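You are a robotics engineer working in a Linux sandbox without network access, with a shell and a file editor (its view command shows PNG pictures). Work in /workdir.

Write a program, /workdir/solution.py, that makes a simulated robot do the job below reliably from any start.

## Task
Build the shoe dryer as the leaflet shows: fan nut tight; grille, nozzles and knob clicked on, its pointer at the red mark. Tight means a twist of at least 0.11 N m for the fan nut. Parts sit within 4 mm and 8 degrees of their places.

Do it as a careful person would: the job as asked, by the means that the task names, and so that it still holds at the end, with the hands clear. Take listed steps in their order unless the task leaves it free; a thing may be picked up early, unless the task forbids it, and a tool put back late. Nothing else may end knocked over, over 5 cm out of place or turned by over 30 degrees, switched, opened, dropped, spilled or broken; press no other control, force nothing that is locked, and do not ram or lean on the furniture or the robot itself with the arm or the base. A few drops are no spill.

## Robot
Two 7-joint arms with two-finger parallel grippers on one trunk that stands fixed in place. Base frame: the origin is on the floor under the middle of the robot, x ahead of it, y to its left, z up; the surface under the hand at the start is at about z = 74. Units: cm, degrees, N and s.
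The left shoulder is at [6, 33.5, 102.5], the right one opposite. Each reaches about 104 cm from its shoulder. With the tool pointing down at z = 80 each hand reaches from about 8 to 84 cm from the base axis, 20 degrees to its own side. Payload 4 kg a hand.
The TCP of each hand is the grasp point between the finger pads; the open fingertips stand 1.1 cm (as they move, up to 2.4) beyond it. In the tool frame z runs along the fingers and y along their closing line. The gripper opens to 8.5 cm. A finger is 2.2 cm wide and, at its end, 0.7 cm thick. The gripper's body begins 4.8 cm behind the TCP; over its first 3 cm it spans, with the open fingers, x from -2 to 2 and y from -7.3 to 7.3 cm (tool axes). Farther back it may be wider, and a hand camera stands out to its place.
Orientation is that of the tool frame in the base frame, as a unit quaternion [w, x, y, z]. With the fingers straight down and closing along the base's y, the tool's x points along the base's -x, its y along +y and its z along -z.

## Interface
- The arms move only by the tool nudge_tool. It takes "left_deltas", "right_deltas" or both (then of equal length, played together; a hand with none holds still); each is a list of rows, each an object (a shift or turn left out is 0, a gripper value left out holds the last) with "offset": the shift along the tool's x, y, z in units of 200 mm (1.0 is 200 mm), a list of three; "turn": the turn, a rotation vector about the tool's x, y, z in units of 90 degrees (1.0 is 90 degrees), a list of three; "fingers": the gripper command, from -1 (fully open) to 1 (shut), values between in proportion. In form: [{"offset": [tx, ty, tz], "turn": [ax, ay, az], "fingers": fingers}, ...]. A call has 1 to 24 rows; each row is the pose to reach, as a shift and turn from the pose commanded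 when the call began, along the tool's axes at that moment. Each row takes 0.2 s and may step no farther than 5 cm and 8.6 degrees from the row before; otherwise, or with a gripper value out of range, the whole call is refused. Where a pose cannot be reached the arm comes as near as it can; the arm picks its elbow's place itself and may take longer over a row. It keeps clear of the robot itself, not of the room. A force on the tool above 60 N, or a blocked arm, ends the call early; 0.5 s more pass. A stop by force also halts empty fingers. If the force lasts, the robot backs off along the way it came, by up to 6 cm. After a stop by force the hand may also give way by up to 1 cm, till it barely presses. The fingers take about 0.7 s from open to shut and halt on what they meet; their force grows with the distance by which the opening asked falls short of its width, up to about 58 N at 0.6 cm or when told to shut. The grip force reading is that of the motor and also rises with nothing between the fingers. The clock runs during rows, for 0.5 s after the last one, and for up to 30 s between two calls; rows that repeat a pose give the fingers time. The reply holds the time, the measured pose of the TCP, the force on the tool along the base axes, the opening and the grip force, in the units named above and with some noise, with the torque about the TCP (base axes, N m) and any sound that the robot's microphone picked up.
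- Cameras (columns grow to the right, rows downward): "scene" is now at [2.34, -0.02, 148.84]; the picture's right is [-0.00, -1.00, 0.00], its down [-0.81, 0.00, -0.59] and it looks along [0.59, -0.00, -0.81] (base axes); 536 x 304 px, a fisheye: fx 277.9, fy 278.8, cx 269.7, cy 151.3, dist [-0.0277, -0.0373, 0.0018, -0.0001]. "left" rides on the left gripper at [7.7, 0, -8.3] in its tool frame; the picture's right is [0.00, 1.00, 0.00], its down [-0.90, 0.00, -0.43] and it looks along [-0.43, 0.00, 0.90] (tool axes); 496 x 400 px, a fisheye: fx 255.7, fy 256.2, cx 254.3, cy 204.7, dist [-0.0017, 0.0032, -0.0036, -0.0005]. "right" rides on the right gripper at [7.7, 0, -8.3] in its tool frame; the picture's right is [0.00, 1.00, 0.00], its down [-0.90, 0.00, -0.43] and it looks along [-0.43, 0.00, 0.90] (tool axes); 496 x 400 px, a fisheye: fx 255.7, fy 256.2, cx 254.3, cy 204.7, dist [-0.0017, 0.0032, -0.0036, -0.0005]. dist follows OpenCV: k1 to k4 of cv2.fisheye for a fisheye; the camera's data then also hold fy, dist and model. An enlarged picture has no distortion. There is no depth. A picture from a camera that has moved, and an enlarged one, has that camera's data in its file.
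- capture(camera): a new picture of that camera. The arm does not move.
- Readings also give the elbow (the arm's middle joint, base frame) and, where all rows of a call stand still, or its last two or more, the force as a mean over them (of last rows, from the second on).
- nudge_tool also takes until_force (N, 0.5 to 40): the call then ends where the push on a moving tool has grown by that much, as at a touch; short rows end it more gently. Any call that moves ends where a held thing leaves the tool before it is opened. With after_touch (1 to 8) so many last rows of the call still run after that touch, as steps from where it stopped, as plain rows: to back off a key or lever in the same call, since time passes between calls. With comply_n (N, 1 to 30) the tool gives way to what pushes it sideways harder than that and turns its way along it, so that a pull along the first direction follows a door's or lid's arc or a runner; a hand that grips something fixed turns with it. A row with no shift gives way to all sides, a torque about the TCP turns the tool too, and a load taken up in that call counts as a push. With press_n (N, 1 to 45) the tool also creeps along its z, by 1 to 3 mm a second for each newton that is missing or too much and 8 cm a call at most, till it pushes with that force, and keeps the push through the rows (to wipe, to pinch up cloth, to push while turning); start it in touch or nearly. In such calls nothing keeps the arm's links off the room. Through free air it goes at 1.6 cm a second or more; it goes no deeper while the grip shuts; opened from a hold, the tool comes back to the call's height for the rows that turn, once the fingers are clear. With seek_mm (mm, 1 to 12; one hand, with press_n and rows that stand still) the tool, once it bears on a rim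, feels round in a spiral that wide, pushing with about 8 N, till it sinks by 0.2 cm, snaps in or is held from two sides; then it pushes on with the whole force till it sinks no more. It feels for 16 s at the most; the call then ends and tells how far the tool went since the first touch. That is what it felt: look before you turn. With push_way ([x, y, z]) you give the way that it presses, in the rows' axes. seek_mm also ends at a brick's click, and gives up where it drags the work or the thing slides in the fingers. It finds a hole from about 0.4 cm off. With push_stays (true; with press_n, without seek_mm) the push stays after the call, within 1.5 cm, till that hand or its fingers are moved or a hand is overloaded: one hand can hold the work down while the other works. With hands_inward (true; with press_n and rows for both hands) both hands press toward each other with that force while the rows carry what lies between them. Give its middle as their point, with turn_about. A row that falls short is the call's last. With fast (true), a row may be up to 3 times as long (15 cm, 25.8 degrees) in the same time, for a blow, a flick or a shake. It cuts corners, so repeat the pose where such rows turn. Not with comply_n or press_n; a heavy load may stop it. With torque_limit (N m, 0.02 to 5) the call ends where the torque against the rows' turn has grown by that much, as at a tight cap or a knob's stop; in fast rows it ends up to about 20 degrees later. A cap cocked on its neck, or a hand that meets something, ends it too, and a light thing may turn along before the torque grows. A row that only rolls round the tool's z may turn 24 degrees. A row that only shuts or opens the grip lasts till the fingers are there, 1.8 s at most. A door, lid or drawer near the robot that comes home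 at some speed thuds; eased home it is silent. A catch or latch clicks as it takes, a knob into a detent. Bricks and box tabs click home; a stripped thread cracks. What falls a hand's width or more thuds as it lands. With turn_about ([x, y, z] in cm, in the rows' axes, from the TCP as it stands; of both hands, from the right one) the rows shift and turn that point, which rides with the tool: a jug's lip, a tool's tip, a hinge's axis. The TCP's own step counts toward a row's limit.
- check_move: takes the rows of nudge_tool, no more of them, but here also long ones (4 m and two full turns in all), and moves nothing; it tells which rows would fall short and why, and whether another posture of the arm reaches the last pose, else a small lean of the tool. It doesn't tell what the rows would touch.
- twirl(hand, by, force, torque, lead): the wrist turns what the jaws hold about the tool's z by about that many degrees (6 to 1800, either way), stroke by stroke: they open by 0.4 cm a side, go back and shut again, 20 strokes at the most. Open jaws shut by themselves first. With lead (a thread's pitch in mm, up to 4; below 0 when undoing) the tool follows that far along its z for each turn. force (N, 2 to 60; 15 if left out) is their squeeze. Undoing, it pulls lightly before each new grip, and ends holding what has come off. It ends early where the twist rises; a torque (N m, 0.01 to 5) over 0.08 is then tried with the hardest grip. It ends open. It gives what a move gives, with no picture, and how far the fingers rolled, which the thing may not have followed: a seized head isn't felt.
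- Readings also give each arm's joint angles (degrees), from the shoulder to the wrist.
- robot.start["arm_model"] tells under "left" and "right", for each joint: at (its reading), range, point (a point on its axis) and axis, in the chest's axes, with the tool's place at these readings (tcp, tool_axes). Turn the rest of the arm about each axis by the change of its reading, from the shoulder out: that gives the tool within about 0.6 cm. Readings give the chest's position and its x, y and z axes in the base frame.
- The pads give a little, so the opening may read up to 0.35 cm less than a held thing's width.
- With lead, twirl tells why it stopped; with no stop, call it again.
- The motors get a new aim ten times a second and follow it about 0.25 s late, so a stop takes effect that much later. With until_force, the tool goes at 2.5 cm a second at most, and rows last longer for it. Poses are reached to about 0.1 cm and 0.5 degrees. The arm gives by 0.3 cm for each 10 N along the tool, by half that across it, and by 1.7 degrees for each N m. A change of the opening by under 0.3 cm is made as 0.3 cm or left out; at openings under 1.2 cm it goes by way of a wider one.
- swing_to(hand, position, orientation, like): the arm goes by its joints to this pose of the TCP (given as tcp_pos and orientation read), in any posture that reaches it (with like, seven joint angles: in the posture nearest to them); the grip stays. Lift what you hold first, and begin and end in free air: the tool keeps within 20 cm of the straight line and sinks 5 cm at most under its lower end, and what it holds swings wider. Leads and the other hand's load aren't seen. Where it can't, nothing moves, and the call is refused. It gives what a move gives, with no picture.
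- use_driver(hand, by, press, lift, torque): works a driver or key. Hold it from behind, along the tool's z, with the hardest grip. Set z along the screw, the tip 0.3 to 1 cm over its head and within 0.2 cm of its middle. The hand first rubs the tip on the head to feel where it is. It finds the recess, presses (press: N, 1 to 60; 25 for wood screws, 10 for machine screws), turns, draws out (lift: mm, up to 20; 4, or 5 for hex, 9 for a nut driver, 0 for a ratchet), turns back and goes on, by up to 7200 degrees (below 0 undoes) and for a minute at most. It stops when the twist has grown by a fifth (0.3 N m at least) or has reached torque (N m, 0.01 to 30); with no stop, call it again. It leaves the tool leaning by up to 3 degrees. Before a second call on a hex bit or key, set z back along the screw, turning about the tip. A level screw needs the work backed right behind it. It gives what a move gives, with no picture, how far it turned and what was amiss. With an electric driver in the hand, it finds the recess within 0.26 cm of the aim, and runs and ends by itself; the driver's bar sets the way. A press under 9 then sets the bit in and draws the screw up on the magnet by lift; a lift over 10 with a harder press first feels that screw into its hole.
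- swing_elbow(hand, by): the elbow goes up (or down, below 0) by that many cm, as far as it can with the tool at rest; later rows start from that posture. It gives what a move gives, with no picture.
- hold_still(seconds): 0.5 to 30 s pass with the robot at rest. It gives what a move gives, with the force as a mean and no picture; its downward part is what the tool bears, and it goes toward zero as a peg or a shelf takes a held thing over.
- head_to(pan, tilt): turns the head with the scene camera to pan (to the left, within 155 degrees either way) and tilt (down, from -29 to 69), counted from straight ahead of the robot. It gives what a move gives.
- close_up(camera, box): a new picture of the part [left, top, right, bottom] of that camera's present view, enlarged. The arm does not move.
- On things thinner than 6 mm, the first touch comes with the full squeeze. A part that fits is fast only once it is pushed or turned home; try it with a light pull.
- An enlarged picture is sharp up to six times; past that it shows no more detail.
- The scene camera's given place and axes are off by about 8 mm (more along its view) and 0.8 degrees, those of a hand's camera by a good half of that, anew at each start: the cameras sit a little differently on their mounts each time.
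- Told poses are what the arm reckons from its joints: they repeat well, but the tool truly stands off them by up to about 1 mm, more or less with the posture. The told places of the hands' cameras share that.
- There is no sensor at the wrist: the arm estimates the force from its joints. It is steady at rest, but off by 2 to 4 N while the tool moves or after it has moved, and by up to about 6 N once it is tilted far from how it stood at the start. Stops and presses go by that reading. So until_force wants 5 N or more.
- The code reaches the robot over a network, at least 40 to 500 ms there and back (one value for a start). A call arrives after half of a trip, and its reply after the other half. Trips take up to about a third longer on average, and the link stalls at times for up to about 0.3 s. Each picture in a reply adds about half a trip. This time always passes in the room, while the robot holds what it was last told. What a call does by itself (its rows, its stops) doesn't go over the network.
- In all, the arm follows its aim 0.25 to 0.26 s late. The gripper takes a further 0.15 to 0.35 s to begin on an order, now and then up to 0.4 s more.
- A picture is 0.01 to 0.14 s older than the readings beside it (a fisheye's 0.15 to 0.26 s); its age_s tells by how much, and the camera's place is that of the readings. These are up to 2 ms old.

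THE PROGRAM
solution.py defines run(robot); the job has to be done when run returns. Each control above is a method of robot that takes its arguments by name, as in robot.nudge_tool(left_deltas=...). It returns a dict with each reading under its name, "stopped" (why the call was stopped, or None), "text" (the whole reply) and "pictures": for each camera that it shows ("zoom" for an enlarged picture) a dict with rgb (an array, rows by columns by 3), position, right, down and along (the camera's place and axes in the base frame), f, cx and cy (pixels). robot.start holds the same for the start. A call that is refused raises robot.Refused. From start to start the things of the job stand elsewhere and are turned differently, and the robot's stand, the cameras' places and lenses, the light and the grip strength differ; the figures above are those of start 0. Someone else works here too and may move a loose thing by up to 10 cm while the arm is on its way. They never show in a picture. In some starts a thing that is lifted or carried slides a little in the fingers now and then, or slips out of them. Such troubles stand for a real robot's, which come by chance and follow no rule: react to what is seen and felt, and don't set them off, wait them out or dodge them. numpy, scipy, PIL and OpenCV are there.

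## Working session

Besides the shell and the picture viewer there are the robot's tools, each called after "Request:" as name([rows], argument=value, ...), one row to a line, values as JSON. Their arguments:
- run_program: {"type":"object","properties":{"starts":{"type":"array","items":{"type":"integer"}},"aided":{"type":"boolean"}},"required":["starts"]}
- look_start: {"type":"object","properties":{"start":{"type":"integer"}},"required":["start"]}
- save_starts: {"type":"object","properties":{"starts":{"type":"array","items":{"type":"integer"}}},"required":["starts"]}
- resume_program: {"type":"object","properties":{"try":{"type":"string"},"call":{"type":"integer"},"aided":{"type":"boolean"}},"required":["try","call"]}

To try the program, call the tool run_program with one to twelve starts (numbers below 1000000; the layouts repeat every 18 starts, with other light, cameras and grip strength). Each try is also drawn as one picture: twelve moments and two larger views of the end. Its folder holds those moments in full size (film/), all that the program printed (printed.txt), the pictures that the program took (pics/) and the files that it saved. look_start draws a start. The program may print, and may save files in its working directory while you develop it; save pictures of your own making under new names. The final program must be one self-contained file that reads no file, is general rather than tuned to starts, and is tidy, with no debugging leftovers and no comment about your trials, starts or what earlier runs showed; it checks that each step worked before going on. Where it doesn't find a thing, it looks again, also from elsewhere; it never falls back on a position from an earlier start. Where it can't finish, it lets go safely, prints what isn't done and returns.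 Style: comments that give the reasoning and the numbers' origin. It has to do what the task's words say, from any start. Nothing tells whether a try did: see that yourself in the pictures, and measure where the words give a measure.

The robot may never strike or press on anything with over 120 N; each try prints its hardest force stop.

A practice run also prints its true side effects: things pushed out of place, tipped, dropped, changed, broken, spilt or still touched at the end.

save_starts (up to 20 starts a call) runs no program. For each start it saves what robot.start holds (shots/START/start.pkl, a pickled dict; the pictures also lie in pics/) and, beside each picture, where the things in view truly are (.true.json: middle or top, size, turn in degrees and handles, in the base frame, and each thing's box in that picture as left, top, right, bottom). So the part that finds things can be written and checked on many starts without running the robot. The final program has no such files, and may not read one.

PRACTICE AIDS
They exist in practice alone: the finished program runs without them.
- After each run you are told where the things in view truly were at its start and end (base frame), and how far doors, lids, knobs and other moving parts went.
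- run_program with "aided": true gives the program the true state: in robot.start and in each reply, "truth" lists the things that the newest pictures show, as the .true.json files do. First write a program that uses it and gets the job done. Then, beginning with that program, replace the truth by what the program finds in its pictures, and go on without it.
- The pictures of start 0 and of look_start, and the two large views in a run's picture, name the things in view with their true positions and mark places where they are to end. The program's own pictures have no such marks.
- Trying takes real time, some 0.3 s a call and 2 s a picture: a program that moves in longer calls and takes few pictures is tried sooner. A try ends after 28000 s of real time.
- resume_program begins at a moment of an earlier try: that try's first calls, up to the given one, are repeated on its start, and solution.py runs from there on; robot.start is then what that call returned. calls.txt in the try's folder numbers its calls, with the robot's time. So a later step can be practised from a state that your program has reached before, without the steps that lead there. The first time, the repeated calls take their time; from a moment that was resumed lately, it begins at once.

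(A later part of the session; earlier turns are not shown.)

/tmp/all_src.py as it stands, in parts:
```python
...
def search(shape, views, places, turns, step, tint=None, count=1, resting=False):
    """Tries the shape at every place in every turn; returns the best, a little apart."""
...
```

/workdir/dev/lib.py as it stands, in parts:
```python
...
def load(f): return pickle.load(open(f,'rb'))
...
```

```bash
cd /workdir && cat dev/src/60_job.py; cat dev/hooks.py dev/lib.py
```

```text
# ---------------------------------------------------------------------------- the job

class Job:
    """Takes the steps in order; after any trouble it looks the bench over and goes on from there."""

    def __init__(self, robot):
        self.robot, readings = robot, dict(robot.start)
        self.arms = [Arm(robot, side, readings) for side in ("left", "right")]
        self.bench = None

    # ------------------------------------------------------------------------ moving

    def go(self, arm, goal, height=BOARD + 1):
        """Goes round all that is known, and over the given height; pegs and strips stand 1 cm high."""
        bench = self.bench
        room = laden_balls(arm.width, arm.load), bench.things(), bench.level(height)
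        hubs = (arm.vantage(bench.dryer.pose.p, 35, roll) for roll in (0, 90, -90))
        for stops in ([arm.pose, goal], *([arm.pose, hub, goal] for hub in (*hubs, arm.park))):
            legs = [bench.route(arm, start, end, *room) for start, end in zip(stops, stops[1:])]
            if all(legs):
                break
        else:
            raise Trouble(f"no clear way for the {arm.side} arm")
        reply = arm.follow(Pose.join(legs), 2.5 if arm.load else 4.5)
        if reply["stopped"] or length(arm.pose.p - goal.p) > 1.5:
            raise Trouble(f"the {arm.side} arm was held up")

    def park(self, arm):
        if length(arm.pose.p - arm.park.p) > 2:
            self.go(arm, arm.park, BOARD + 14)

    def travel(self, arm, goal, height=BOARD + 1):
        for other in self.arms:
            if other is not arm:
                self.park(other)
        self.go(arm, goal, height)

    # ------------------------------------------------------------------------ looking

    def look_ahead(self):
        """Finds the dryer and the leaflet roughly, with the head; the table is at about 74."""
        for pan, tilt in ((0, 55), (20, 48), (-20, 48), (0, 65)):
            self.robot.head_to(pan=pan, tilt=tilt)
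            near, wide = (View(self.robot.close_up(camera="scene", box=box)["pictures"]["zoom"], Pose(), (0, 0), np.empty((0, 4)))
                          for box in ([150, 50, 390, 250], [130, 20, 440, 270]))
            rough = search(DRYER, [near], grid(np.array([55, 0, 74 - TABLE]), (20, 28), 0.8), spin(np.arange(0, 180, 4)), 0.8)[0]
            # Only the slot tells one end from the other; the dial is meant to face the user.
            poses = [rough.pose @ Pose(R=spin(angle)) for angle in (0, 180)]
            found = max((fit(DRYER, pose, [near], shifts(0.6, z=0.6, tilt=1, yaw=3)) for pose in poses), key=lambda f: f.score)
            if found.score > 0.45:
                card = search(LEAFLET, [wide], grid(np.array([80, 0, 74]), (25, 60), 1), spin(np.arange(-20, 21, 3)) @ lean(31),
                              1, resting=True)[0]
                dryer = Pose(found.pose.p, spin(heading(found.pose.R[:, 0]))).at_height(74 - TABLE)
                return Bench(dryer, [Thing(LEAFLET, card.pose)] if card.score > 0.3 else [])
        raise Trouble("the dryer is not to be seen")

    def overview(self, arm, out=0):
        """Pictures of the arm's half of the table, from over the tallest part; out widens the round."""
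        views = []
        for x, y in ((-13, 14), (-13 - out, 38 + out), (7 + out, 38 + out), (7 + out, 14 - out)):
            target = self.bench.dryer.pose.p + (x, y * arm.sign, BOARD)
            self.travel(arm, arm.vantage(target, 41), BOARD + 14)
            views.append(arm.view())
        return views

    def tune_camera(self, arm, views):
        """Learns the camera's errors of place and colour from the dryer, seen from all round."""
        bench, close = self.bench, []
        for how in ((30, 135), (24, 45, 18, 90), (20, 0, 20), (24, -45, 18, -90), (30, -135)):
            self.travel(arm, arm.vantage(bench.dryer.pose.p, *how))
            close.append(arm.view())
        arm.mount, pose, miss = calibrate(close + views, bench.dryer.pose)
        if miss > 1:
            raise Trouble(f"the {arm.side} camera's pictures of the dryer disagree")
        bench.move_dryer(pose)
        plate = pose.outward(patch((-2, 0, 2), (-11, -9, 9, 11), [0]))
        arm.white = np.median(np.concatenate([sample(v.tint, v.project(plate)[None])[0][v.shows(plate)] for v in close]), axis=0)
        for view in views:
            view.tint -= np.float32(arm.white)

    def begin(self):
        for arm in self.arms:
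            arm.grip(0)
            arm.swing(arm.park)
        self.bench, views = self.look_ahead(), []
        for arm in self.arms:
            own = self.overview(arm)
            self.tune_camera(arm, own)
            views += own
        self.bench.find_dryer(views)
        self.bench.find_parts(views)

    def survey(self, kind):
        """Finds everything anew, and looks farther out if no part of this kind is seen."""
        views = []
        for out in (0, 14):
            for arm in self.arms:
                arm.grip(0)
                views += self.overview(arm, out)
            self.bench.find_dryer(views)
            self.bench.find_parts(views)
            if not self.bench.missing()[kind]:
                break

    def examine(self, part):
        """Finds just how a part lies that is not standing plainly on the board."""
        bench, kind, views = self.bench, part.kind, []
        arm = min(self.arms, key=lambda arm: length(arm.shoulder - part.middle))
        arm.grip(0)
        for _ in range(3):
            self.travel(arm, bench.viewpoint(arm, part, views))
            views.append(arm.view(part.middle + patch(*[(-1, 1)] * 3) * (part.shape.size / 3 + 1.5)))
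        step = np.clip(100 / kind.shape.size, 8, 20)
        low = np.r_[part.middle[:2], part.hull[:, 2].min()]
        places = np.concatenate([grid(low + z * UP, 2, 0.4) for z in np.arange(-1, 1.1, 0.4)])
        turns = directions(np.linspace(0, 180, int(180 / step) + 1), step)
        poses = [part.pose, search(kind.shape, views, places, turns, 0.4, kind.tint, 1, True)[0].pose]
        over = Pose(kind.shape.middle, lean(180)) @ Pose(-kind.shape.middle)
        freedom = shifts(0.4, z=0.4, tilt=step / 2, yaw=step / 2)
        found = max((bench.identify(kind, pose, views, freedom, bench.things(part)) for pose in poses + [p @ over for p in poses]),
                    key=lambda f: f.support * (1 - f.pose.tilt / 2000))
        if found.score < 0.4:
            raise Trouble(f"the {kind.name} is not where it was seen")
        part.pose, part.examined = found.pose, True

    # ------------------------------------------------------------------------ taking

    def pick(self, plan):
        """Takes a last look from over the part, grips it, and checks the width."""
        arm, part, bench = plan.arm, plan.part, self.bench
        arm.grip(plan.grip.opening)
        self.travel(arm, (part.pose @ plan.grasp).backed(7))
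        freedom = shifts(0.6, z=0.03, yaw=5 * bool(part.kind.mark))
        found = fit(part.shape, part.pose, [arm.view(part.hull)], freedom, bench.things(part))
        if found.score < 0.4:
            raise Trouble(f"the {part.kind.name} is not where it was seen")
        part.pose = found.pose
        tool = part.pose @ plan.grasp
        arm.move(tool.backed(4.5))
        for _ in range(2):  # a first stop may be the force reading's own error
            arm.feel(tool)
            short = tool.inward(arm.pose.p)
            if length(short) < 0.25:
                break
        else:
            tips = arm.pose.outward(hand_balls(arm.width)[[0, 1, 13, 14], :3])
            bench.obstacles += [Thing(BUMP, Pose(tip)) for tip in tips]
            raise Trouble(f"the fingers met something beside the {part.kind.name}")
        arm.grip(0)
        if abs(arm.width - plan.grip.width + 0.1) > 0.4:
            raise Trouble(f"the fingers did not get the {part.kind.name}")
        # The pads centre the part between them; only along them does the tool's own miss remain.
        bench.loose.remove(part)
        arm.load = Thing(part.shape, Pose(-short * [1, 0, 1]) @ plan.grasp.inverse(), part.kind)

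    def carry(self, plan, goal):
        """Lifts the part off its peg or out from between its neighbours, and brings it to the goal."""
        arm = plan.arm
        arm.move(arm.pose.raised(2), step=0.8, rest=0)
        self.travel(arm, goal @ arm.load.pose.inverse())
        self.check_hold(plan)

    @staticmethod
    def check_hold(plan):
        if plan.arm.width < plan.grip.width - 0.7:
            raise Dropped(f"the {plan.part.kind.name} slipped out of the fingers")

    def see_load(self, plan, view):
        """A held part can slide along the fingers and tip between them; this finds out how it sits."""
        arm, kind = plan.arm, plan.part.kind
        tool = arm.pose
        freedom = shifts(0.12, 0.03, 0.7) @ np.kron(np.eye(2), tool.R.T)
        freedom = np.r_[freedom, [np.r_[0, 0, 0, 6 * tool.R[:, 1]]]]
        if kind is KNOB:
            freedom = np.r_[freedom, shifts(0, yaw=4)]
        found = fit(kind.shape, tool @ arm.load.pose, [view], freedom, pivot=plan.grip.height * UP)
        if found.score > 0.35:
            arm.load.pose = tool.inverse() @ found.pose
        return Thing(kind.shape, tool @ arm.load.pose)

    def let_go(self, plan):
        arm = plan.arm
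        part = Thing(arm.load.shape, arm.pose @ arm.load.pose, arm.load.kind)
        arm.grip(min(plan.grip.width + 1, 8.5))
        arm.load = None
        arm.move(arm.pose.backed(7), step=1.5)
        return part

    # ------------------------------------------------------------------------ fitting

    def aim(self, plan, step):
        """Sees the held part and its place in one picture, so that the camera's errors cancel."""
        arm, bench = plan.arm, self.bench
        spun = bench.seat(step).inverse() @ plan.goal
        view = arm.view(np.r_[(arm.pose @ arm.load.pose).outward(arm.load.shape.hull),
                              bench.seat(step).at_height(bench.level(0)).outward(patch((-7, 7), (-7, 7), [0]))])
        part = self.see_load(plan, view)
        found = fit(DRYER, bench.dryer.pose, [view], shifts(0.4, yaw=0.3), [part, *bench.things(bench.dryer)], step.pose.p)
        if found.score < 0.35:
            raise Trouble("the dryer is not where it was seen")
        bench.move_dryer(found.pose)
        seat = bench.seat(step)
        for pipe in (bench.built[s] for s in STEPS if s.at == step.at and 0 < step.seat and s.kind in PIPES):
            # A pipe has some play in its socket.
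            found = fit(pipe.shape, pipe.pose, [view], shifts(0.05, tilt=1), [part, *bench.things(pipe)], np.zeros(3))
            seat = Pose(found.pose.p + found.pose.axis * (step.rim - STEPS[10].seat), seat.R).at_height(seat.p[2])
        return seat @ Pose(R=spun.R) @ arm.load.pose.inverse()

    def lower(self, arm, step, tool):
        """Brings the part into the mouth of its place; tool is the pose that would seat it."""
        rim = step.rim - step.seat
        arm.move(tool.raised(rim + 0.7), step=1)
        end = tool.raised(step.fall - 0.5)
        clicked = heard_click(arm.feel(end))
        if step.kind is not NUT and arm.pose.p[2] > tool.p[2] + rim - 0.3:
            way = list(-arm.pose.R[2])
            clicked |= heard_click(arm.nudge([{}] * 2, press_n=10, seek_mm=4, push_way=way))
            if arm.pose.p[2] > tool.p[2] + rim - 0.3:
                raise Trouble(f"the {step.kind.name} does not go in")
        return clicked

    def tighten(self, arm):
        """Runs the nut down its 1.25 mm thread to 0.15 N m, a third over what is asked."""
        for _ in range(8):
            if "rose" in arm.call("twirl", hand=arm.side, by=1800, force=30, torque=0.15, lead=1.25)["text"]:
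                return
        raise Trouble("the nut does not come tight")

    def inspect(self, arm, step, part):
        """Checks in a picture that the part is in its place, and gives how far it stands proud."""
        bench, seat = self.bench, self.bench.seat(step)
        view = arm.view(np.r_[part.hull, seat.outward(part.shape.hull)])
        half = (step.rim - step.seat) / 2
        freedom = shifts(0.06, z=half + 0.3, tilt=1.0 * (step.kind in PIPES), yaw=6 * (step.kind is KNOB))
        found = fit(part.shape, Pose(seat.p + half * UP, part.pose.R), [view], freedom, bench.things(), np.zeros(3))
        if found.score < 0.3:
            raise Trouble(f"the {step.kind.name} is not in its place")
        part.pose = found.pose
        return found.pose.p[2] - seat.p[2]

    def press(self, arm, step, part):
        """Pushes on the part's top with the fingertips, which can't slide as a grip does."""
        opening, R = 1.8 * (step.kind in PIPES), arm.pose.R
        arm.grip(opening)
        corner = np.array([-np.sign(R[2, 0]) * (abs(R[2, 0]) > 0.08), 0, tip_reach(opening)])  # the tips' lowest
        height = part.shape.hull[:, 2].max() * UP
        top, home = (Pose(pose.outward(height[None])[0] - R @ corner, R) for pose in (part.pose, self.bench.seat(step)))
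        arm.move(top.raised(1))
        clicked = heard_click(arm.feel(top.raised(-1.5)))
        if step.push and not clicked:
            clicked = arm.lean_on(home.p[2] - 0.3 * step.clicks, 48)
        arm.move(arm.pose.backed(7), step=1.5)
        return clicked

    def install(self, plan, step):
        arm, bench = plan.arm, self.bench
        self.pick(plan)
        self.carry(plan, plan.goal.at_height(bench.level(max(step.rim, 1) + 2.5)))
        tool = self.aim(plan, step)
        clicked = self.lower(arm, step, tool)
        if step.kind is NUT:
            self.tighten(arm)
        elif step.push and not clicked:
            clicked = arm.lean_on(tool.p[2], step.push)
        part = self.let_go(plan)
        proud = self.inspect(arm, step, part)
        if step.kind is not NUT and (proud > 0.3 or step.clicks and not clicked):
            self.press(arm, step, part)
            proud = self.inspect(arm, step, part)
        if proud > 0.3:
            raise Trouble(f"the {step.kind.name} stands {proud:.1f} cm proud")
        bench.built[step] = part

    def right(self, plan):
        """Sets a part down on a bare spot, turned as the plan says."""
        arm, bench = plan.arm, self.bench
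        self.pick(plan)
        self.carry(plan, plan.goal.raised(3.5))
        self.see_load(plan, arm.view((arm.pose @ arm.load.pose).outward(arm.load.shape.hull)))
        tool = plan.goal @ arm.load.pose.inverse()
        arm.move(tool.raised(1), step=1)
        arm.feel(tool.raised(-0.5), force=6)
        bench.loose.append(self.let_go(plan))

    # ------------------------------------------------------------------------ the order of work

    def advance(self, step):
        """Does the step, or something that brings it nearer."""
        bench, kind = self.bench, step.kind
        parts = [part for part in bench.loose if part.kind is kind]
        if not parts:
            raise Trouble(f"no {kind.name} is to be seen")
        for part in parts:
            if part.pose.tilt < 1 and abs(part.pose.p[2] - bench.level(BOARD)) < 0.4:
                part.pose = part.pose.at_height(bench.level(BOARD))
            elif not part.examined:
                self.examine(part)

        def seats(grip, tilt):
            return bench.seat(step).raised(step.fall) @ Pose(R=spin(np.array(grip.yaws) - grip.yaws[0]))

        plan = bench.best(plan for part in parts if part.pose.tilt < 40
                          for plan in bench.plans(self.arms, part, kind.grips, seats))
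        if plan:
            return self.install(plan, step)
        plan = bench.best(plan for part in parts for plan in bench.rightings(self.arms, part))
        if plan:
            return self.right(plan)
        raise Trouble(f"no {kind.name} can be gripped")

    def recover(self, trouble):
        """Puts down what is still held, and lets what fell come to rest."""
        for arm in self.arms:
            if arm.load:
                arm.grip(min(arm.width + 1.5, 8.5))
                arm.load = None
        self.robot.hold_still(seconds=3)

    def work(self):
        self.begin()
        for step in STEPS:
            for _ in range(8):
                try:
                    self.advance(step)
                except Trouble as trouble:
                    print(f"{trouble}; looking again")
                    self.recover(trouble)
                    self.survey(step.kind)
                if step in self.bench.built:
                    break
            else:
                raise Trouble(f"the {step.kind.name} could not be fitted")


def run(robot):
    job = Job(robot)
    try:
        job.work()
    except (Trouble, robot.Refused) as trouble:
        left = [step.kind.name for step in STEPS if not job.bench or step not in job.bench.built]
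        print(f"Stopped: {trouble}.  Not fitted: {', '.join(left)}.")
    else:
        print("The shoe dryer is built.")
    for arm in job.arms:
        job.park(arm)


# ======== development hooks (never in the final file)
import pickle,sys,traceback,time as _time
_log=open('log.txt','w');_S={'truth':[],'clock':0,'rec':[],'n':0,'npic':0}
_NM={'fan wheel':'fan wheel','fan nut':'fan nut','filter':'dust filter','grille':'fan grille','knob':'timer knob','cartridge':'scent cartridge','strainer':'lint strainer','short pipe':'short air pipe','long pipe':'long air pipe','blue nozzle':'blue shoe nozzle','orange nozzle':'orange shoe nozzle'}
def L(*a): print(f"[{_S['n']} {_S['clock']:.0f}s]",*a,file=_log,flush=True)
def _r(v,k=2): return np.round(v,k).tolist()
def _true(kind,pose):
    m=pose.outward(kind.shape.middle[None])[0]
    c=[t for t in _S['truth'] if t['name']==_NM[kind.name]]
    if not c: return ''
    t=min(c,key=lambda t:length(m-t['centre']))
    return f"err{_r(m-t['centre'])} truetilt {t['tilt']}"+(f" dyaw {wrap(heading(pose.R[:,0])-t['yaw']-90):.0f}" if kind.mark else '')
class _Rec:
    def __init__(s,robot): s.r=robot;s.start=robot.start;s.Refused=robot.Refused
    def __getattr__(s,name):
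        def f(**k):
            try: rep=getattr(s.r,name)(**k)
            except s.r.Refused as e:
                _S['rec'].append((name,k,str(e)));L('REFUSED',name,e);raise
            _S['n']+=1;_S['clock']=rep.get('clock',_S['clock'])
            if rep.get('truth'): _S['truth']=rep['truth']
            q=dict(rep);q['pictures']={c:{x:y for x,y in p.items() if x!='rgb'} for c,p in (rep.get('pictures') or {}).items()}
            _S['rec'].append((name,k,q))
            extra=[l for l in rep['text'].split('\n') if l.startswith(('heard','stopped','seek','felt','fingers rolled','press'))]
            if rep['stopped'] or extra:
                side=k.get('hand') or ('left' if 'left_deltas' in k else 'right')
                L('   ',name,{x:y for x,y in k.items() if 'deltas' not in x and x!='push_way'},'z',rep[side+'_tcp_pos'][2],'F',rep[side+'_contact_force'],' / '.join(x[:110] for x in extra) or rep['stopped'])
            return rep
        return f
_KS={s.kind.shape:s.kind for s in STEPS}
_fit=fit
def fit(shape,pose,views,freedom,others=(),pivot=None):
    f=_fit(shape,pose,views,freedom,others,pivot);who=sys._getframe(1).f_code.co_name
    if who in('pick','see_load','aim','inspect','refined') or who=='identify' and len(views)<5:
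        k=_KS.get(shape)
        L('  fit',who,k.name if k else 'dryer',f'score {f.score:.2f} shown {f.shown:.2f} n {f.count} moved',_r(f.pose.p-pose.p),_r(turn_vector(f.pose.R@pose.R.T),1),_true(k,f.pose) if k else _r(f.pose.p))
    return f
def _wrap(cls,name,before=None,after=None):
    g=getattr(cls,name)
    def f(*a,**k):
        if before: before(*a,**k)
        try: r=g(*a,**k)
        except Trouble as e:
            if name in('advance','begin','survey'): L('TROUBLE',type(e).__name__,e,[x.name for x in traceback.extract_tb(e.__traceback__) if x.name!='f'])
            raise
        if after: after(r,*a,**k)
        return r
    setattr(cls,name,f)
_wrap(Job,'advance',lambda j,s:L('== step',STEPS.index(s),s.kind.name))
_wrap(Job,'pick',lambda j,p:L(' plan',p.arm.side,f'tilt {180-p.grasp.tilt:.0f} merit {p.merit:.1f} from',_r(p.part.pose.p,1),f'ptilt {p.part.pose.tilt:.0f} to',_r(p.goal.p,1)),lambda r,j,p:L('  gripped',p.arm.width))
_wrap(Job,'lower',None,lambda r,j,a,s,t:L(f'  lowered gap {a.pose.p[2]-t.p[2]:.2f} xy',_r((a.pose.p-t.p)[:2]),'click',r))
_wrap(Arm,'lean_on',None,lambda r,a,fl,fo:L(f'  leaned gap {a.pose.p[2]-fl:.2f} click',r,'lastF',_S['rec'][-2][2][a.side+'_contact_force']))
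_wrap(Job,'inspect',None,lambda r,j,a,s,p:L(f'  proud {r:.2f}'))
_wrap(Job,'examine',lambda j,p:L(' examine',p.kind.name,_r(p.middle,1),f'tilt {p.pose.tilt:.0f}'),lambda r,j,p:L(' examined',_r(p.middle,1),f'tilt {p.pose.tilt:.0f}',_true(p.kind,p.pose)))
_wrap(Bench,'find_parts',None,lambda r,b,v:L('survey: missing',[k.name for k in b.missing()],'dryer',_r(b.dryer.pose.p),_r(heading(b.dryer.pose.R[:,0])),'odd',[(p.kind.name,_r(p.middle,1),round(float(p.pose.tilt)),_true(p.kind,p.pose)) for p in b.loose if p.pose.tilt>1 or abs(p.pose.p[2]-b.level(BOARD))>.4]))
_run=run
def run(robot):
    t=_time.time()
    try: _run(_Rec(robot))
    except Exception:
        L(traceback.format_exc());print(traceback.format_exc()[-400:])
    L('end real',round(_time.time()-t))
    st=dict(robot.start);st['pictures']={c:{x:y for x,y in p.items() if x!='rgb'} for c,p in st['pictures'].items()}
    pickle.dump((st,_S['rec']),open('rec.pkl','wb'))
import glob,pickle,json,time,os
_src=''.join(open(f).read() for f in sorted(glob.glob('/workdir/dev/src/*.py')))
open('/tmp/all_src.py','w').write(_src)
import sys;sys.path.insert(0,'/tmp')
import importlib,all_src
globals().update({k:v for k,v in vars(all_src).items() if not k.startswith('__')})
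def load(f): return pickle.load(open(f,'rb'))
def mkview(pic,mount=Pose(),white=(0,0)):
    if 'tool' in pic: tool=Pose(*pic['tool']);w=pic['width']
    elif 'tcp' in pic: tool=Pose(pic['tcp'],pic['R']);w=8.5
    else: tool=None
    if tool is None: balls=np.zeros((0,4))
    else:
        b=hand_balls(w)[:-4];balls=np.c_[tool.outward(b[:,:3]),b[:,3]]
    v=View(pic,mount,white,balls);v.rgb=pic['rgb'];return v
def draw(view,items,scale=1,crop=None):
    im=cv2.resize(view.rgb,None,fx=scale,fy=scale,interpolation=cv2.INTER_CUBIC)
    for shape,pose,*col in items:
        pts,_,_=visible_edges(shape,pose,view,())
        for u in view.project(pose.outward(pts)):
            u=(u+0.5)*scale-0.5
            cv2.circle(im,(int(u[0]*16),int(u[1]*16)),12,col[0] if col else (255,0,0),-1,cv2.LINE_AA,4)
    return im
def sheet(ims,cols,out='/tmp/m.png',size=None):
    if size: ims=[cv2.resize(i,(size,size),interpolation=cv2.INTER_AREA) for i in ims]
    ims=list(ims)+[np.zeros_like(ims[0])]*(-len(ims)%cols)
    cv2.imwrite(out,np.vstack([np.hstack(ims[k:k+cols]) for k in range(0,len(ims),cols)])[...,::-1])
TN={'fan wheel':'fan','fan nut':'nut','dust filter':'filter','fan grille':'grille','timer knob':'knob','scent cartridge':'cart','lint strainer':'strainer','short air pipe':'short','long air pipe':'long','blue shoe nozzle':'blue','orange shoe nozzle':'orange'}
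def survey_data(s):
    C=load('/workdir/dev/cal.pkl');d=load(f'/workdir/runs/013_start{s}/data.pkl');V=[]
    for side in('left','right'):
        c=C[s,side];b=Pose(*c[2:]);m=Pose(*c[:2]);w=[]
        for k in range(5):
            v=mkview(d[f'{side}_cal{k}'],m);P=b.outward(np.array([[x,y,0] for x in(-2,0,2) for y in(-11,-9,9,11)]));P=P[v.shows(P)]
            w+=list(sample(v.tint,v.project(P)[None])[0])
        w=np.median(w,0);V+=[mkview(d[f'{side}_sur{k}'],m,w) for k in range(4)]
    T={}
    for k,p in d.items():
        if isinstance(p,dict) and p.get('truth'):
            for t in p['truth']: T[t['name'],tuple(t['centre'])]=t
    return d,V,b,list(T.values())
```

```bash
cd /workdir && grep -n -B8 -A6 "TROUBLE.*grille is not" runs/014_start3/log.txt | cut -c1-220 | head -40; echo ------; grep -n -B12 -A3 "TROUBLE.*held up" runs/014_start12/log.txt | cut -c1-260 | head -50
```

```text
33-[90 368s]     nudge_tool {'until_force': 9} z 84.6 F [1.1, -0.1, 1.5] stopped in row 9 (left hand): the force on the tool changed by as much as was asked; the commanded pose now li
34-[90 368s]   lowered gap 0.03 xy [0.05, -0.08] click False
35-[94 372s]   leaned gap 0.03 click False lastF [-4.1, 2.6, 14.0]
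36-[97 375s]   fit inspect filter score 0.83 shown 0.97 n 394 moved [0.03, -0.07, -0.83] [0.0, 0.0, 0.0] err[-0.11, -0.01, -0.05] truetilt 0
37-[97 375s]   proud 0.03
38-[97 375s] == step 3 grille
39-[97 375s]  plan right tilt 10 merit 1.4 from [65.4, -29.4, 74.9] ptilt 0 to [59.0, 8.0, 81.7]
40-[101 383s]   fit pick grille score 0.05 shown 0.98 n 1058 moved [-0.3, -0.14, -0.0] [0.0, 0.0, 0.0] err[-1.17, -6.94, 0.01] truetilt 0
41:[101 383s] TROUBLE Trouble the grille is not where it was seen ['advance', 'install', 'pick']
42-[122 415s]   fit refined dryer score 0.59 shown 0.54 n 2476 moved [-0.08, 0.06, 0.0] [0.0, 0.0, -0.1] [58.88, 8.01, 80.45]
43-[122 415s] survey: missing [] dryer [58.88, 8.01, 80.45] -0.0 odd []
44-[122 415s] == step 3 grille
45-[122 415s]  plan right tilt 10 merit 1.5 from [66.2, -22.5, 74.9] ptilt 0 to [58.9, 8.0, 81.7]
46-[125 435s]   fit pick grille score 0.87 shown 0.99 n 1066 moved [-0.04, -0.03, 0.05] [0.0, 0.0, 0.0] err[-0.1, 0.04, 0.06] truetilt 0
47-[128 441s]   gripped 2.16
------
258-[571 1420s]   leaned gap 0.52 click False lastF [0.3, 2.8, 50.3]
259-[573 1422s]   fit inspect orange nozzle score 0.72 shown 1.00 n 171 moved [-0.19, -0.02, -0.44] [0.0, 0.0, 0.0] 
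260-[573 1422s]   proud 0.31
261-[573 1422s] TROUBLE Trouble the orange nozzle stands 0.3 cm proud ['advance', 'install']
262-[593 1459s]   fit refined dryer score 0.59 shown 0.30 n 1348 moved [-0.1, 0.03, 0.0] [0.0, 0.0, 0.1] [49.06, -2.01, 80.33]
263-[593 1459s] survey: missing ['orange nozzle'] dryer [49.06, -2.01, 80.33] 0.03 odd []
264-[613 1532s]   fit refined dryer score 0.57 shown 0.27 n 2400 moved [-0.02, -0.0, 0.0] [0.0, 0.0, 0.0] [49.04, -2.01, 80.33]
265-[613 1532s] survey: missing ['orange nozzle'] dryer [49.04, -2.01, 80.33] 0.05 odd []
266-[613 1532s] == step 16 orange nozzle
267-[613 1532s]  plan left tilt 0 merit 2.1 from [47.0, 26.5, 74.8] ptilt 0 to [40.7, -12.8, 86.7]
268-[617 1571s]   fit pick orange nozzle score 0.60 shown 1.00 n 175 moved [-0.07, 0.03, 0.01] [0.0, 0.0, 0.0] 
269-[620 1579s]   gripped 4.91
270:[623 1588s] TROUBLE Trouble the left arm was held up ['advance', 'install', 'carry', 'travel', 'go']
271-[624 1591s]     nudge_tool {} z 96.51 F [1.3, -1.1, -1.8] heard: thud
272-[628 1603s] end real 2480
```

```bash
cd /workdir && sed -n 1,130p runs/014_start12/log.txt | cut -c1-200
```

```text
[45 103s]   fit refined dryer score 0.54 shown 0.61 n 2771 moved [0.03, -0.04, 0.0] [0.0, 0.0, 0.0] [48.94, -2.0, 80.33]
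[45 103s] survey: missing [] dryer [48.94, -2.0, 80.33] 0.12 odd []
[45 103s] == step 0 fan wheel
[45 103s]  plan right tilt 0 merit -5.5 from [55.2, -25.9, 74.8] ptilt 0 to [48.9, -2.0, 76.6]
[48 134s]   fit pick fan wheel score 0.86 shown 1.00 n 493 moved [-0.05, -0.04, 0.06] [0.0, 0.0, 0.0] err[-0.14, 0.02, -0.06] truetilt 0
[51 141s]   gripped 2.08
[54 147s]   fit see_load fan wheel score 0.79 shown 0.85 n 323 moved [0.06, 0.07, -0.04] [0.7, -1.2, -0.0] err[-0.11, 0.03, -0.12] truetilt 1
[54 147s]   fit aim dryer score 0.48 shown 0.44 n 251 moved [-0.05, -0.02, 0.0] [0.0, 0.0, -0.1] [48.89, -2.02, 80.33]
[56 154s]     nudge_tool {'until_force': 9} z 80.83 F [-0.1, -1.3, 1.0] stopped in row 14 (right hand): the force on the tool changed by as much as was asked; the commanded pose now 
[56 154s]   lowered gap 0.04 xy [0.03, 0.03] click False
[59 158s]   leaned gap -0.04 click False lastF [-1.9, -2.8, 8.4]
[62 162s]   fit inspect fan wheel score 0.83 shown 0.78 n 385 moved [0.0, 0.05, -1.82] [0.0, 0.0, 0.0] err[-0.1, -0.06, -0.09] truetilt 0
[62 162s]   proud 0.08
[62 162s] == step 1 fan nut
[62 162s]  plan right tilt 0 merit -3.8 from [37.7, -41.0, 74.8] ptilt 0 to [48.9, -2.0, 79.5]
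[65 167s]   fit pick fan nut score 0.87 shown 1.00 n 241 moved [-0.05, 0.03, -0.01] [0.0, 0.0, 0.0] err[-0.13, 0.06, -0.08] truetilt 0
[68 175s]   gripped 2.25
[71 182s]   fit see_load fan nut score 0.69 shown 1.00 n 78 moved [-0.01, 0.02, -0.02] [0.3, -0.6, -0.0] err[-0.1, -0.01, -0.04] truetilt 0
[71 182s]   fit aim dryer score 0.48 shown 0.53 n 302 moved [-0.03, 0.03, 0.0] [0.0, 0.0, -0.1] [48.86, -1.99, 80.33]
[73 187s]     nudge_tool {'until_force': 9} z 83.07 F [1.0, -0.7, 0.1] stopped in row 6 (right hand): the force on the tool changed by as much as was asked; the commanded pose now l
[73 187s]   lowered gap 0.79 xy [0.04, -0.05] click False
[74 250s]     twirl {'hand': 'right', 'by': 1800, 'force': 30, 'torque': 0.15, 'lead': 1.25} z 82.84 F [-0.8, -0.4, -0.9] fingers rolled: 910.0
[75 323s]     twirl {'hand': 'right', 'by': 1800, 'force': 30, 'torque': 0.15, 'lead': 1.25} z 82.64 F [-0.1, -1.2, -0.2] fingers rolled: 900.0
[76 365s]     twirl {'hand': 'right', 'by': 1800, 'force': 30, 'torque': 0.15, 'lead': 1.25} z 82.45 F [-0.3, 0.1, 0.5] fingers rolled: 322.0 / stopped: the twist at the wrist rose to the torque asked
[79 368s]   fit inspect fan nut score 0.87 shown 1.00 n 240 moved [0.08, 0.05, -0.26] [0.0, 0.0, 0.0] err[-0.06, 0.06, 0.04] truetilt 0
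[79 368s]   proud 0.22
[79 368s] == step 2 filter
[79 368s]  plan left tilt 0 merit 1.2 from [27.6, -25.3, 74.8] ptilt 0 to [48.9, -2.0, 80.9]
[83 380s]   fit pick filter score 0.71 shown 1.00 n 452 moved [0.2, -0.07, 0.08] [0.0, 0.0, 0.0] err[-0.01, 0.02, -0.02] truetilt 0
[86 388s]   gripped 1.55
[89 394s]   fit see_load filter score 0.88 shown 0.85 n 347 moved [-0.01, -0.03, 0.1] [-0.1, -0.2, -0.0] err[0.04, -0.0, 0.14] truetilt 0
[89 394s]   fit aim dryer score 0.46 shown 0.39 n 226 moved [0.17, 0.11, 0.0] [0.0, 0.0, -0.1] [49.03, -1.88, 80.33]
[91 400s]     nudge_tool {'until_force': 9} z 84.58 F [0.3, -1.0, 0.8] stopped in row 9 (left hand): the force on the tool changed by as much as was asked; the commanded pose now li
[91 400s]   lowered gap 0.30 xy [-0.01, -0.04] click False
[97 408s]   leaned gap 0.31 click False lastF [-5.2, 6.1, 26.8]
[100 412s]   fit inspect filter score 0.81 shown 0.80 n 363 moved [0.02, -0.06, -0.51] [0.0, 0.0, 0.0] err[-0.06, -0.04, 0.15] truetilt 1
[100 412s]   proud 0.35
[103 419s]     nudge_tool {'until_force': 9} z 85.5 F [0.5, -0.1, 0.3] stopped in row 6 (left hand): the force on the tool changed by as much as was asked; the commanded pose now li
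[110 428s]   leaned gap 0.15 click False lastF [-5.4, 4.9, 28.4]
[112 431s]   fit inspect filter score 0.83 shown 0.83 n 377 moved [0.02, -0.03, -0.53] [0.0, 0.0, 0.0] err[-0.06, -0.0, 0.13] truetilt 1
[112 431s]   proud 0.33
[112 431s] TROUBLE Trouble the filter stands 0.3 cm proud ['advance', 'install']
[132 467s]   fit refined dryer score 0.55 shown 0.59 n 2690 moved [-0.08, -0.14, 0.0] [0.0, 0.0, 0.2] [48.95, -2.02, 80.33]
[132 467s] survey: missing [] dryer [48.95, -2.02, 80.33] 0.09 odd [('filter', [49.0, -1.8, 81.8], 3, 'err[-0.13, 0.06, -0.31] truetilt 1'), ('strainer', [40.4, 8.8, 81.0], 179, 'err[2.9, -10.22, 5.37
[132 467s] == step 2 filter
[132 467s]  examine filter [49.0, -1.8, 81.8] tilt 3
[139 509s]   fit identify filter score 0.79 shown 0.79 n 911 moved [-0.03, -0.09, 0.37] [-1.5, 1.2, -0.1] err[-0.14, -0.01, 0.06] truetilt 1
[139 509s]   fit identify filter score 0.80 shown 0.86 n 563 moved [-0.04, -0.1, 0.24] [-1.2, -0.1, -0.6] err[-0.17, -0.06, -0.46] truetilt 1
[139 509s]   fit identify filter score 0.80 shown 0.87 n 570 moved [0.02, -0.08, -0.13] [-2.5, 2.1, -0.2] err[-0.15, -0.07, -0.43] truetilt 1
[139 509s]   fit identify filter score 0.79 shown 0.80 n 914 moved [-0.01, -0.05, 0.76] [0.7, -0.0, -0.1] err[-0.14, -0.01, 0.06] truetilt 1
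[139 509s]  examined [49.0, -1.9, 82.2] tilt 1 err[-0.14, -0.01, 0.06] truetilt 1
[139 509s]  plan left tilt 0 merit 1.2 from [49.0, -1.9, 81.1] ptilt 1 to [48.9, -2.0, 80.9]
[143 523s]   fit pick filter score 0.87 shown 0.83 n 376 moved [0.08, 0.0, 0.01] [0.0, 0.0, 0.0] err[-0.05, -0.01, 0.07] truetilt 1
[146 531s]   gripped 1.6
[149 535s]   fit see_load filter score 0.88 shown 0.86 n 351 moved [0.0, -0.03, 0.0] [-0.5, -0.8, -0.0] err[-0.01, 0.04, 0.1] truetilt 1
[149 535s]   fit aim dryer score 0.46 shown 0.39 n 227 moved [0.07, 0.1, 0.0] [0.0, 0.0, -0.1] [49.02, -1.92, 80.33]
[151 541s]     nudge_tool {'until_force': 9} z 84.61 F [2.0, -1.5, 1.7] stopped in row 9 (left hand): the force on the tool changed by as much as was asked; the commanded pose now li
[151 541s]   lowered gap 0.29 xy [0.0, -0.08] click False
[158 550s]   leaned gap 0.25 click False lastF [-2.9, 3.6, 29.1]
[161 554s]   fit inspect filter score 0.78 shown 0.77 n 348 moved [-0.03, -0.11, -0.51] [0.0, 0.0, 0.0] err[-0.01, -0.03, 0.15] truetilt 0
[161 554s]   proud 0.35
[164 561s]     nudge_tool {'until_force': 9} z 85.5 F [0.6, 1.1, 1.5] stopped in row 7 (left hand): the force on the tool changed by as much as was asked; the commanded pose now li
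[170 569s]   leaned gap 0.17 click False lastF [-4.8, 6.8, 25.5]
[172 572s]   fit inspect filter score 0.79 shown 0.75 n 342 moved [-0.01, -0.13, -0.49] [0.0, 0.0, 0.0] err[0.02, -0.04, 0.17] truetilt 0
[172 572s]   proud 0.37
[172 572s] TROUBLE Trouble the filter stands 0.4 cm proud ['advance', 'install']
[192 608s]   fit refined dryer score 0.55 shown 0.59 n 2684 moved [-0.08, -0.1, 0.0] [0.0, 0.0, 0.1] [48.95, -2.02, 80.33]
[192 608s] survey: missing ['filter'] dryer [48.95, -2.02, 80.33] 0.1 odd []
[212 680s]   fit refined dryer score 0.54 shown 0.54 n 4805 moved [-0.01, 0.01, 0.0] [0.0, 0.0, 0.0] [48.94, -2.01, 80.33]
[212 680s] survey: missing [] dryer [48.94, -2.01, 80.33] 0.12 odd [('filter', [48.9, -2.0, 81.9], 5, 'err[-0.09, -0.02, -0.2] truetilt 0'), ('strainer', [40.4, 8.8, 81.0], 179, 'err[2.93, -10.23, 5.3
[212 680s] == step 2 filter
[212 680s]  examine filter [48.9, -2.0, 81.9] tilt 5
[219 722s]   fit identify filter score 0.83 shown 0.84 n 971 moved [-0.03, 0.09, 0.24] [4.8, 1.1, 0.2] err[-0.1, -0.01, 0.05] truetilt 0
[219 722s]   fit identify filter score 0.75 shown 1.00 n 621 moved [-0.05, -0.01, -0.06] [1.0, -2.3, 0.1] err[-0.1, -0.01, -0.42] truetilt 0
[219 722s]   fit identify filter score 0.76 shown 1.00 n 638 moved [-0.02, -0.08, -0.22] [5.4, -1.0, 0.4] err[-0.1, -0.0, -0.42] truetilt 0
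[219 722s]   fit identify filter score 0.83 shown 0.84 n 971 moved [-0.01, 0.01, 0.42] [0.1, -0.1, 0.1] err[-0.1, -0.01, 0.05] truetilt 0
[219 722s]  examined [48.9, -2.0, 82.1] tilt 0 err[-0.1, -0.01, 0.05] truetilt 0
[219 722s]  plan right tilt 0 merit 1.3 from [48.9, -2.0, 81.1] ptilt 0 to [48.9, -2.0, 80.9]
[222 732s]   fit pick filter score 0.82 shown 0.84 n 381 moved [0.03, 0.01, -0.01] [0.0, 0.0, 0.0] err[-0.07, 0.0, 0.04] truetilt 0
[225 740s]   gripped 1.6
[228 744s]   fit see_load filter score 0.84 shown 0.85 n 342 moved [-0.06, 0.05, -0.2] [-0.0, 0.0, -0.0] err[-0.05, -0.01, -0.11] truetilt 0
[228 744s]   fit aim dryer score 0.48 shown 0.39 n 228 moved [0.07, 0.01, 0.0] [0.0, 0.0, -0.1] [49.01, -2.0, 80.33]
[230 749s]     nudge_tool {'until_force': 9} z 84.56 F [-0.6, -0.2, 1.4] stopped in row 9 (right hand): the force on the tool changed by as much as was asked; the commanded pose now l
[230 749s]   lowered gap 0.05 xy [-0.01, 0.0] click False
[234 754s]   leaned gap 0.04 click False lastF [-4.6, -3.4, 15.9]
[237 758s]   fit inspect filter score 0.74 shown 0.82 n 370 moved [-0.0, -0.0, -0.74] [0.0, 0.0, 0.0] err[-0.09, -0.0, -0.08] truetilt 1
[237 758s]   proud 0.12
[237 758s] == step 3 grille
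[237 758s]  plan right tilt 0 merit 2.2 from [55.4, -39.5, 74.8] ptilt 0 to [49.0, -2.0, 81.6]
[240 764s]   fit pick grille score 0.82 shown 0.99 n 1121 moved [-0.05, -0.01, 0.02] [0.0, 0.0, 0.0] err[-0.13, 0.03, -0.09] truetilt 0
[243 772s]   gripped 2.21
[246 779s]   fit see_load grille score 0.68 shown 0.81 n 931 moved [0.02, 0.1, 0.03] [0.2, -0.4, -0.0] err[-0.09, 0.07, -0.15] truetilt 0
[246 779s]   fit aim dryer score 0.56 shown 0.29 n 172 moved [-0.03, 0.06, 0.0] [0.0, 0.0, -0.2] [48.98, -1.94, 80.33]
[248 784s]     nudge_tool {'until_force': 9} z 86.43 F [-0.4, -1.0, 1.4] stopped in row 7 (right hand): the force on the tool changed by as much as was asked; the commanded pose now l
[248 784s]   lowered gap 0.17 xy [-0.02, -0.03] click False
[253 791s]     nudge_tool {} z 86.34 F [-7.2, -6.2, 24.3] heard: snap
[254 792s]   leaned gap 0.09 click True lastF [-7.2, -6.2, 24.3]
[257 796s]   fit inspect grille score 0.78 shown 0.98 n 1117 moved [-0.04, -0.05, -0.46] [0.0, 0.0, 0.0] err[-0.07, 0.01, -0.17] truetilt 0
[257 796s]   proud 0.05
[257 796s] == step 4 knob
[257 796s]  plan right tilt 0 merit 0.7 from [46.3, -46.1, 74.8] ptilt 0 to [39.2, -1.9, 80.3]
[260 803s]   fit pick knob score 0.82 shown 1.00 n 445 moved [-0.01, 0.06, 0.02] [0.0, 0.0, 0.9] err[-0.09, 0.11, -0.09] truetilt 0 dyaw 1
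[263 811s]   gripped 2.96
[267 819s]   fit see_load knob score 0.74 shown 1.00 n 142 moved [-0.04, 0.01, -0.07] [-0.1, 0.2, 0.4] err[-0.17, -0.03, -0.15] truetilt 1 dyaw 2
[267 819s]   fit aim dryer score 0.55 shown 0.21 n 124 moved [-0.09, -0.05, 0.0] [0.0, 0.0, -0.2] [48.89, -1.99, 80.33]
[269 823s]     nudge_tool {'until_force': 9} z 84.44 F [-0.6, -0.7, -0.3] stopped in row 5 (right hand): the force on the tool changed by as much as was asked; the commanded pose now l
[269 823s]   lowered gap 0.74 xy [0.08, -0.02] click False
[276 833s]   leaned gap 0.09 click False lastF [-4.6, -5.4, 19.4]
[279 837s]   fit inspect knob score 0.83 shown 1.00 n 446 moved [0.01, -0.03, -0.34] [0.0, -0.0, -3.1] err[-0.19, 0.03, -0.08] truetilt 0 dyaw -2
[279 837s]   proud 0.18
[282 844s]     nudge_tool {'until_force': 9} z 84.99 F [-0.7, -0.6, 1.7] stopped in row 6 (right hand): the force on the tool changed by as much as was asked; the commanded pose now l
[287 850s]     nudge_tool {} z 84.87 F [-5.3, -6.0, 28.7] heard: snap
[288 852s]   leaned gap 0.44 click True lastF [-5.3, -6.0, 28.7]
[290 854s]   fit inspect knob score 0.86 shown 1.00 n 418 moved [0.02, -0.06, -0.48] [-0.0, 0.0, 1.3] err[-0.19, 0.0, -0.11] truetilt 0 dyaw -0
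[290 854s]   proud 0.05
[290 854s] == step 5 cartridge
[290 854s]  plan right tilt 0 merit 1.3 from [35.9, -34.9, 74.8] ptilt 0 to [58.5, -2.0, 77.9]
[293 861s]   fit pick cartridge score 0.96 shown 1.00 n 164 moved [0.06, 0.07, 0.01] [0.0, 0.0, -0.5] err[-0.05, 0.09, -0.12] truetilt 0 dyaw -0
[296 870s]   gripped 5.0
[299 876s]   fit see_load cartridge score 0.90 shown 0.99 n 141 moved [-0.09, 0.04, 0.01] [0.0, 0.6, 0.0] err[-0.17, 0.08, -0.13] truetilt 0 dyaw -0
[299 876s]   fit aim dryer score 0.52 shown 0.15 n 85 moved [-0.01, 0.12, 0.0] [0.0, 0.0, 0.1] [48.88, -1.87, 80.33]
[301 882s]     nudge_tool {'until_force': 9} z 85.25 F [1.0, -0.3, -4.1] stopped in row 6 (right hand): the force on the tool changed by as much as was asked; the commanded pose now l
[301 882s]   lowered gap 1.93 xy [0.1, 0.07] click False
[314 899s]   leaned gap -0.06 click False lastF [-6.3, -2.1, 20.6]
[317 904s]   fit inspect cartridge score 0.83 shown 0.68 n 111 moved [0.05, 0.04, -1.49] [0.0, 0.0, 0.0] err[-0.26, 0.03, -0.29] truetilt 1 dyaw -0
[317 904s]   proud -0.27
[317 904s] == step 6 strainer
[317 904s]  examine strainer [40.4, 8.8, 81.0] tilt 179
[325 923s]   fit identify strainer score 0.58 shown 0.73 n 358 moved [0.11, 0.11, 0.23] [-3.6, -3.9, -0.3] err[3.08, -10.17, 5.61] truetilt 0
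[325 923s]   fit identify strainer score 0.45 shown 0.58 n 274 moved [0.22, 0.02, 0.12] [-4.4, -4.7, 2.1] err[3.21, -10.67, 4.99] truetilt 0
```

```bash
cd /workdir && python3 - <<'E'
import pickle,numpy as np
st,rec=pickle.load(open('runs/014_start12/rec.pkl','rb'))
for i in range(617,len(rec)):
    n,k,r=rec[i]
    if isinstance(r,str): print(i,n,r);continue
    rows=k.get('left_deltas') or k.get('right_deltas')
    print(i+1,n,len(rows) if rows else k, r['left_tcp_pos'],r['left_orientation'],r['left_joint angles'],r['stopped'])
    if i in(621,622): print(r['text'][:900]); print(rows[-1] if rows else '')
E
```

```text
618 nudge_tool 4 [46.95, 26.59, 83.55] [-0.001, 0.992, -0.13, 0.001] [16.1, 30.5, 10.3, 110.3, -8.0, 39.8, 13.8] None
619 nudge_tool 13 [46.9, 26.5, 79.0] [-0.001, 0.992, -0.13, 0.001] [15.0, 35.9, 8.7, 112.3, -9.4, 32.4, 14.9] None
620 nudge_tool 2 [46.91, 26.49, 79.05] [-0.001, 0.991, -0.133, 0.002] [14.9, 35.8, 8.5, 112.3, -9.3, 32.4, 15.2] None
621 nudge_tool 3 [46.92, 26.5, 81.12] [-0.001, 0.991, -0.133, 0.002] [15.3, 33.3, 9.1, 111.5, -8.5, 35.7, 14.6] None
622 nudge_tool 21 [41.48, -11.86, 96.34] [-0.006, 0.869, -0.495, 0.002] [50.9, 39.7, -2.2, 64.3, 2.2, 76.2, 6.3] None
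clock: 1586.1
left_tcp_pos: [41.48, -11.86, 96.34]
left_orientation: [-0.006, 0.869, -0.495, 0.002]
left_contact_force: [3.5, 19.4, 21.3]
left_moment: [0.58, 0.11, -0.12]
left_grip_width: 4.91
left_grasp_force: 43.8
left_joint angles: [50.9, 39.7, -2.2, 64.3, 2.2, 76.2, 6.3]
left_elbow: [23.39, 12.5, 134.9]
right_tcp_pos: [35.8, -49.89, 106.08]
right_orientation: [0.0, 0.985, -0.175, 0.002]
right_contact_force: [0.1, -0.3, -0.2]
right_moment: [0.31, -0.05, -0.07]
right_grip_width: 0.0
right_grasp_force: 34.9
right_joint angles: [-2.7, 4.8, 30.0, 99.4, -2.5, 76.3, 13.0]
right_elbow: [9.81, -33.8, 144.4]
left joints allow a turn about the tool's z of: [190.0, -210.0]
chest position: [-0.01, 0.07, 102.49]
chest axes: [[1.0, 0.0, 0.0003], [0.0, 1.0, -0.0007], [-0.0003, 0.0007, 1.0]]
head pan, tilt: [0.0, 55.1]
{'offset': [np.float64(0.2182004480721531), np.float64(1.9774423591886507), np.float64(-0.6950519810425853)], 'turn': [np.float64(-0.002436645111138174), np.float64(-0.0016104437998346957), np.float64(0.4962057908204544)]}
623 nudge_tool 2 [41.4, -11.93, 96.31] [-0.006, 0.869, -0.495, 0.001] [50.8, 39.8, -2.3, 64.3, 2.1, 76.2, 6.3] None
clock: 1587.5
left_tcp_pos: [41.4, -11.93, 96.31]
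left_orientation: [-0.006, 0.869, -0.495, 0.001]
left_contact_force: [3.2, 19.0, 21.2]
left_mean force: [3.3, 19.08, 21.22]
left_moment: [0.56, 0.17, -0.1]
left_grip_width: 4.91
left_grasp_force: 44.0
left_joint angles: [50.8, 39.8, -2.3, 64.3, 2.1, 76.2, 6.3]
left_elbow: [23.4, 12.5, 134.79]
right_tcp_pos: [35.81, -49.88, 106.07]
right_orientation: [0.0, 0.985, -0.175, 0.002]
right_contact_force: [0.1, -0.4, -0.2]
right_mean force: [0.07, -0.35, -0.18]
right_moment: [0.31, -0.04, -0.07]
right_grip_width: 0.0
right_grasp_force: 35.7
right_joint angles: [-2.7, 4.8, 29.9, 99.4, -2.5, 76.3, 13.0]
right_elbow: [9.81, -33.8, 144.4]
left joints allow a turn about the tool's z of: [190.0, -210.0]
chest position: [-0.01, 0.07, 102.49]
chest axes: [[1.0, 0.0, 0.0003], [0.0, 1.0, -0.0006], [-0.0003, 0.0006, 1.0]]
head pan, tilt: [0.0, 55.1]
{'offset': [np.float64(0.0), np.float64(0.0), np.float64(0.0)], 'turn': [np.float64(0.0), np.float64(0.0), np.float64(0.0)]}
624 nudge_tool 2 [41.62, -11.12, 96.51] [-0.018, 0.868, -0.496, -0.008] [50.9, 40.0, -1.9, 63.5, 2.9, 78.1, 6.5] None
625 hold_still {'seconds': 3} [41.62, -11.12, 96.52] [-0.018, 0.868, -0.496, -0.008] [50.9, 40.0, -1.9, 63.5, 2.9, 78.1, 6.5] None
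626 nudge_tool 2 [41.62, -11.12, 96.52] [-0.018, 0.868, -0.496, -0.008] [50.9, 40.0, -1.9, 63.5, 2.9, 78.1, 6.5] None
627 nudge_tool 9 [33.81, 11.84, 104.48] [0.02, 0.951, -0.31, 0.003] [37.4, 5.7, 2.5, 100.8, -2.5, 72.5, 1.8] None
628 nudge_tool 11 [35.87, 50.06, 106.05] [0.001, 0.985, 0.174, -0.001] [0.8, 5.2, 34.2, 99.2, -3.1, 76.6, 13.9] None
```

```bash
cd /workdir && grep -c "left the tool\|Dropped" runs/014_*/log.txt; for d in runs/00[3-9]* runs/010* runs/011* runs/012*; do echo $d $(grep -h -i "left the tool\|drop" $d/printed.txt 2>/dev/null | cut -c1-150 | head -2); done; grep -h "see_load" runs/014_*/log.txt | awk '{print}' | python3 -c "
import sys,re
for l in sys.stdin:
    m=re.search(r'moved (\[.*?\]) (\[.*?\])',l);a=eval(m[1]);b=eval(m[2])
    if abs(a[2])>.3 or max(map(abs,b[:2]))>2.5: print(l[:170].strip())
"; python3 - <<'E'
import pickle,numpy as np
C=pickle.load(open('/workdir/dev/cal.pkl','rb'))
print([round(c[2][2],2) for c in C.values()])
E
```

```text
runs/014_start0/log.txt:0
runs/014_start12/log.txt:0
runs/014_start13/log.txt:0
runs/014_start2/log.txt:0
runs/014_start3/log.txt:0
runs/014_start7/log.txt:0
runs/003_start0
runs/004_start0
runs/005_start0
runs/006_start0
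runs/007_start0
runs/008_start0
runs/009_start0 DROPPED {'name': 'scent cartridge', 'centre': [68.5, -6.9, 83.9], 'size': [5.0, 2.2, 5.0], 'yaw': 180.0, 'tilt': 0, 'foot_top_z': [81.4, 86.4]}
runs/010_start1 carry t=90.5 tcp_pos=[46.39, -15.53, 87.87] contact_force=[-0.1, 0.4, 1.1] grip_width=0.0 grasp_force=42.8 | heard: thud / stopped in row 7 (right DROPPED {'name': 'dust filter', 'centre': [45.4, -21.2, 75.9], 'size': [8.6, 8.6, 2.0], 'yaw': -88.0, 'tilt': 0, 'foot_top_z': [74.9, 76.9]}
runs/010_start2
runs/010_start3 carry t=255.4 tcp_pos=[67.03, 33.52, 105.12] contact_force=[0.9, 0.2, -1.7] grip_width=0.0 grasp_force=37.7 | heard: thud / stopped in row 5 (left DROPPED {'name': 'long air pipe', 'centre': [67.5, 36.0, 81.9], 'size': [4.0, 4.0, 14.0], 'yaw': -124.0, 'tilt': 0, 'foot_top_z': [74.9, 88.9]}
runs/010_start4
runs/010_start6
runs/010_start7 carry t=288.9 tcp_pos=[43.82, 17.67, 91.16] contact_force=[0.3, 2.2, -0.5] grip_width=0.0 grasp_force=37.0 | heard: thud / stopped in row 8 (left DROPPED {'name': 'lint strainer', 'centre': [43.4, 23.1, 75.6], 'size': [3.2, 3.2, 1.5], 'yaw': -141.0, 'tilt': 0, 'foot_top_z': [74.9, 76.4]}
runs/011_start6
runs/012_start6
[172 524s]   fit see_load cartridge score 0.88 shown 0.99 n 149 moved [-0.13, -0.04, -0.62] [0.0, 0.4, -0.0] err[-0.0, 0.01, -0.02] truetilt 0 dyaw -0
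[np.float64(80.36), np.float64(80.39), np.float64(80.36), np.float64(80.41), np.float64(80.46), np.float64(80.38), np.float64(80.45), np.float64(80.44), np.float64(80.45), np.float64(80.4), np.float64(80.46), np.float64(80.37), np.float64(80.52), np.float64(80.43), np.float64(80.41), np.float64(80.33), np.float64(80.46), np.float64(80.35), np.float64(80.45), np.float64(80.41), np.float64(80.35), np.float64(80.34), np.float64(80.45), np.float64(80.4)]
```

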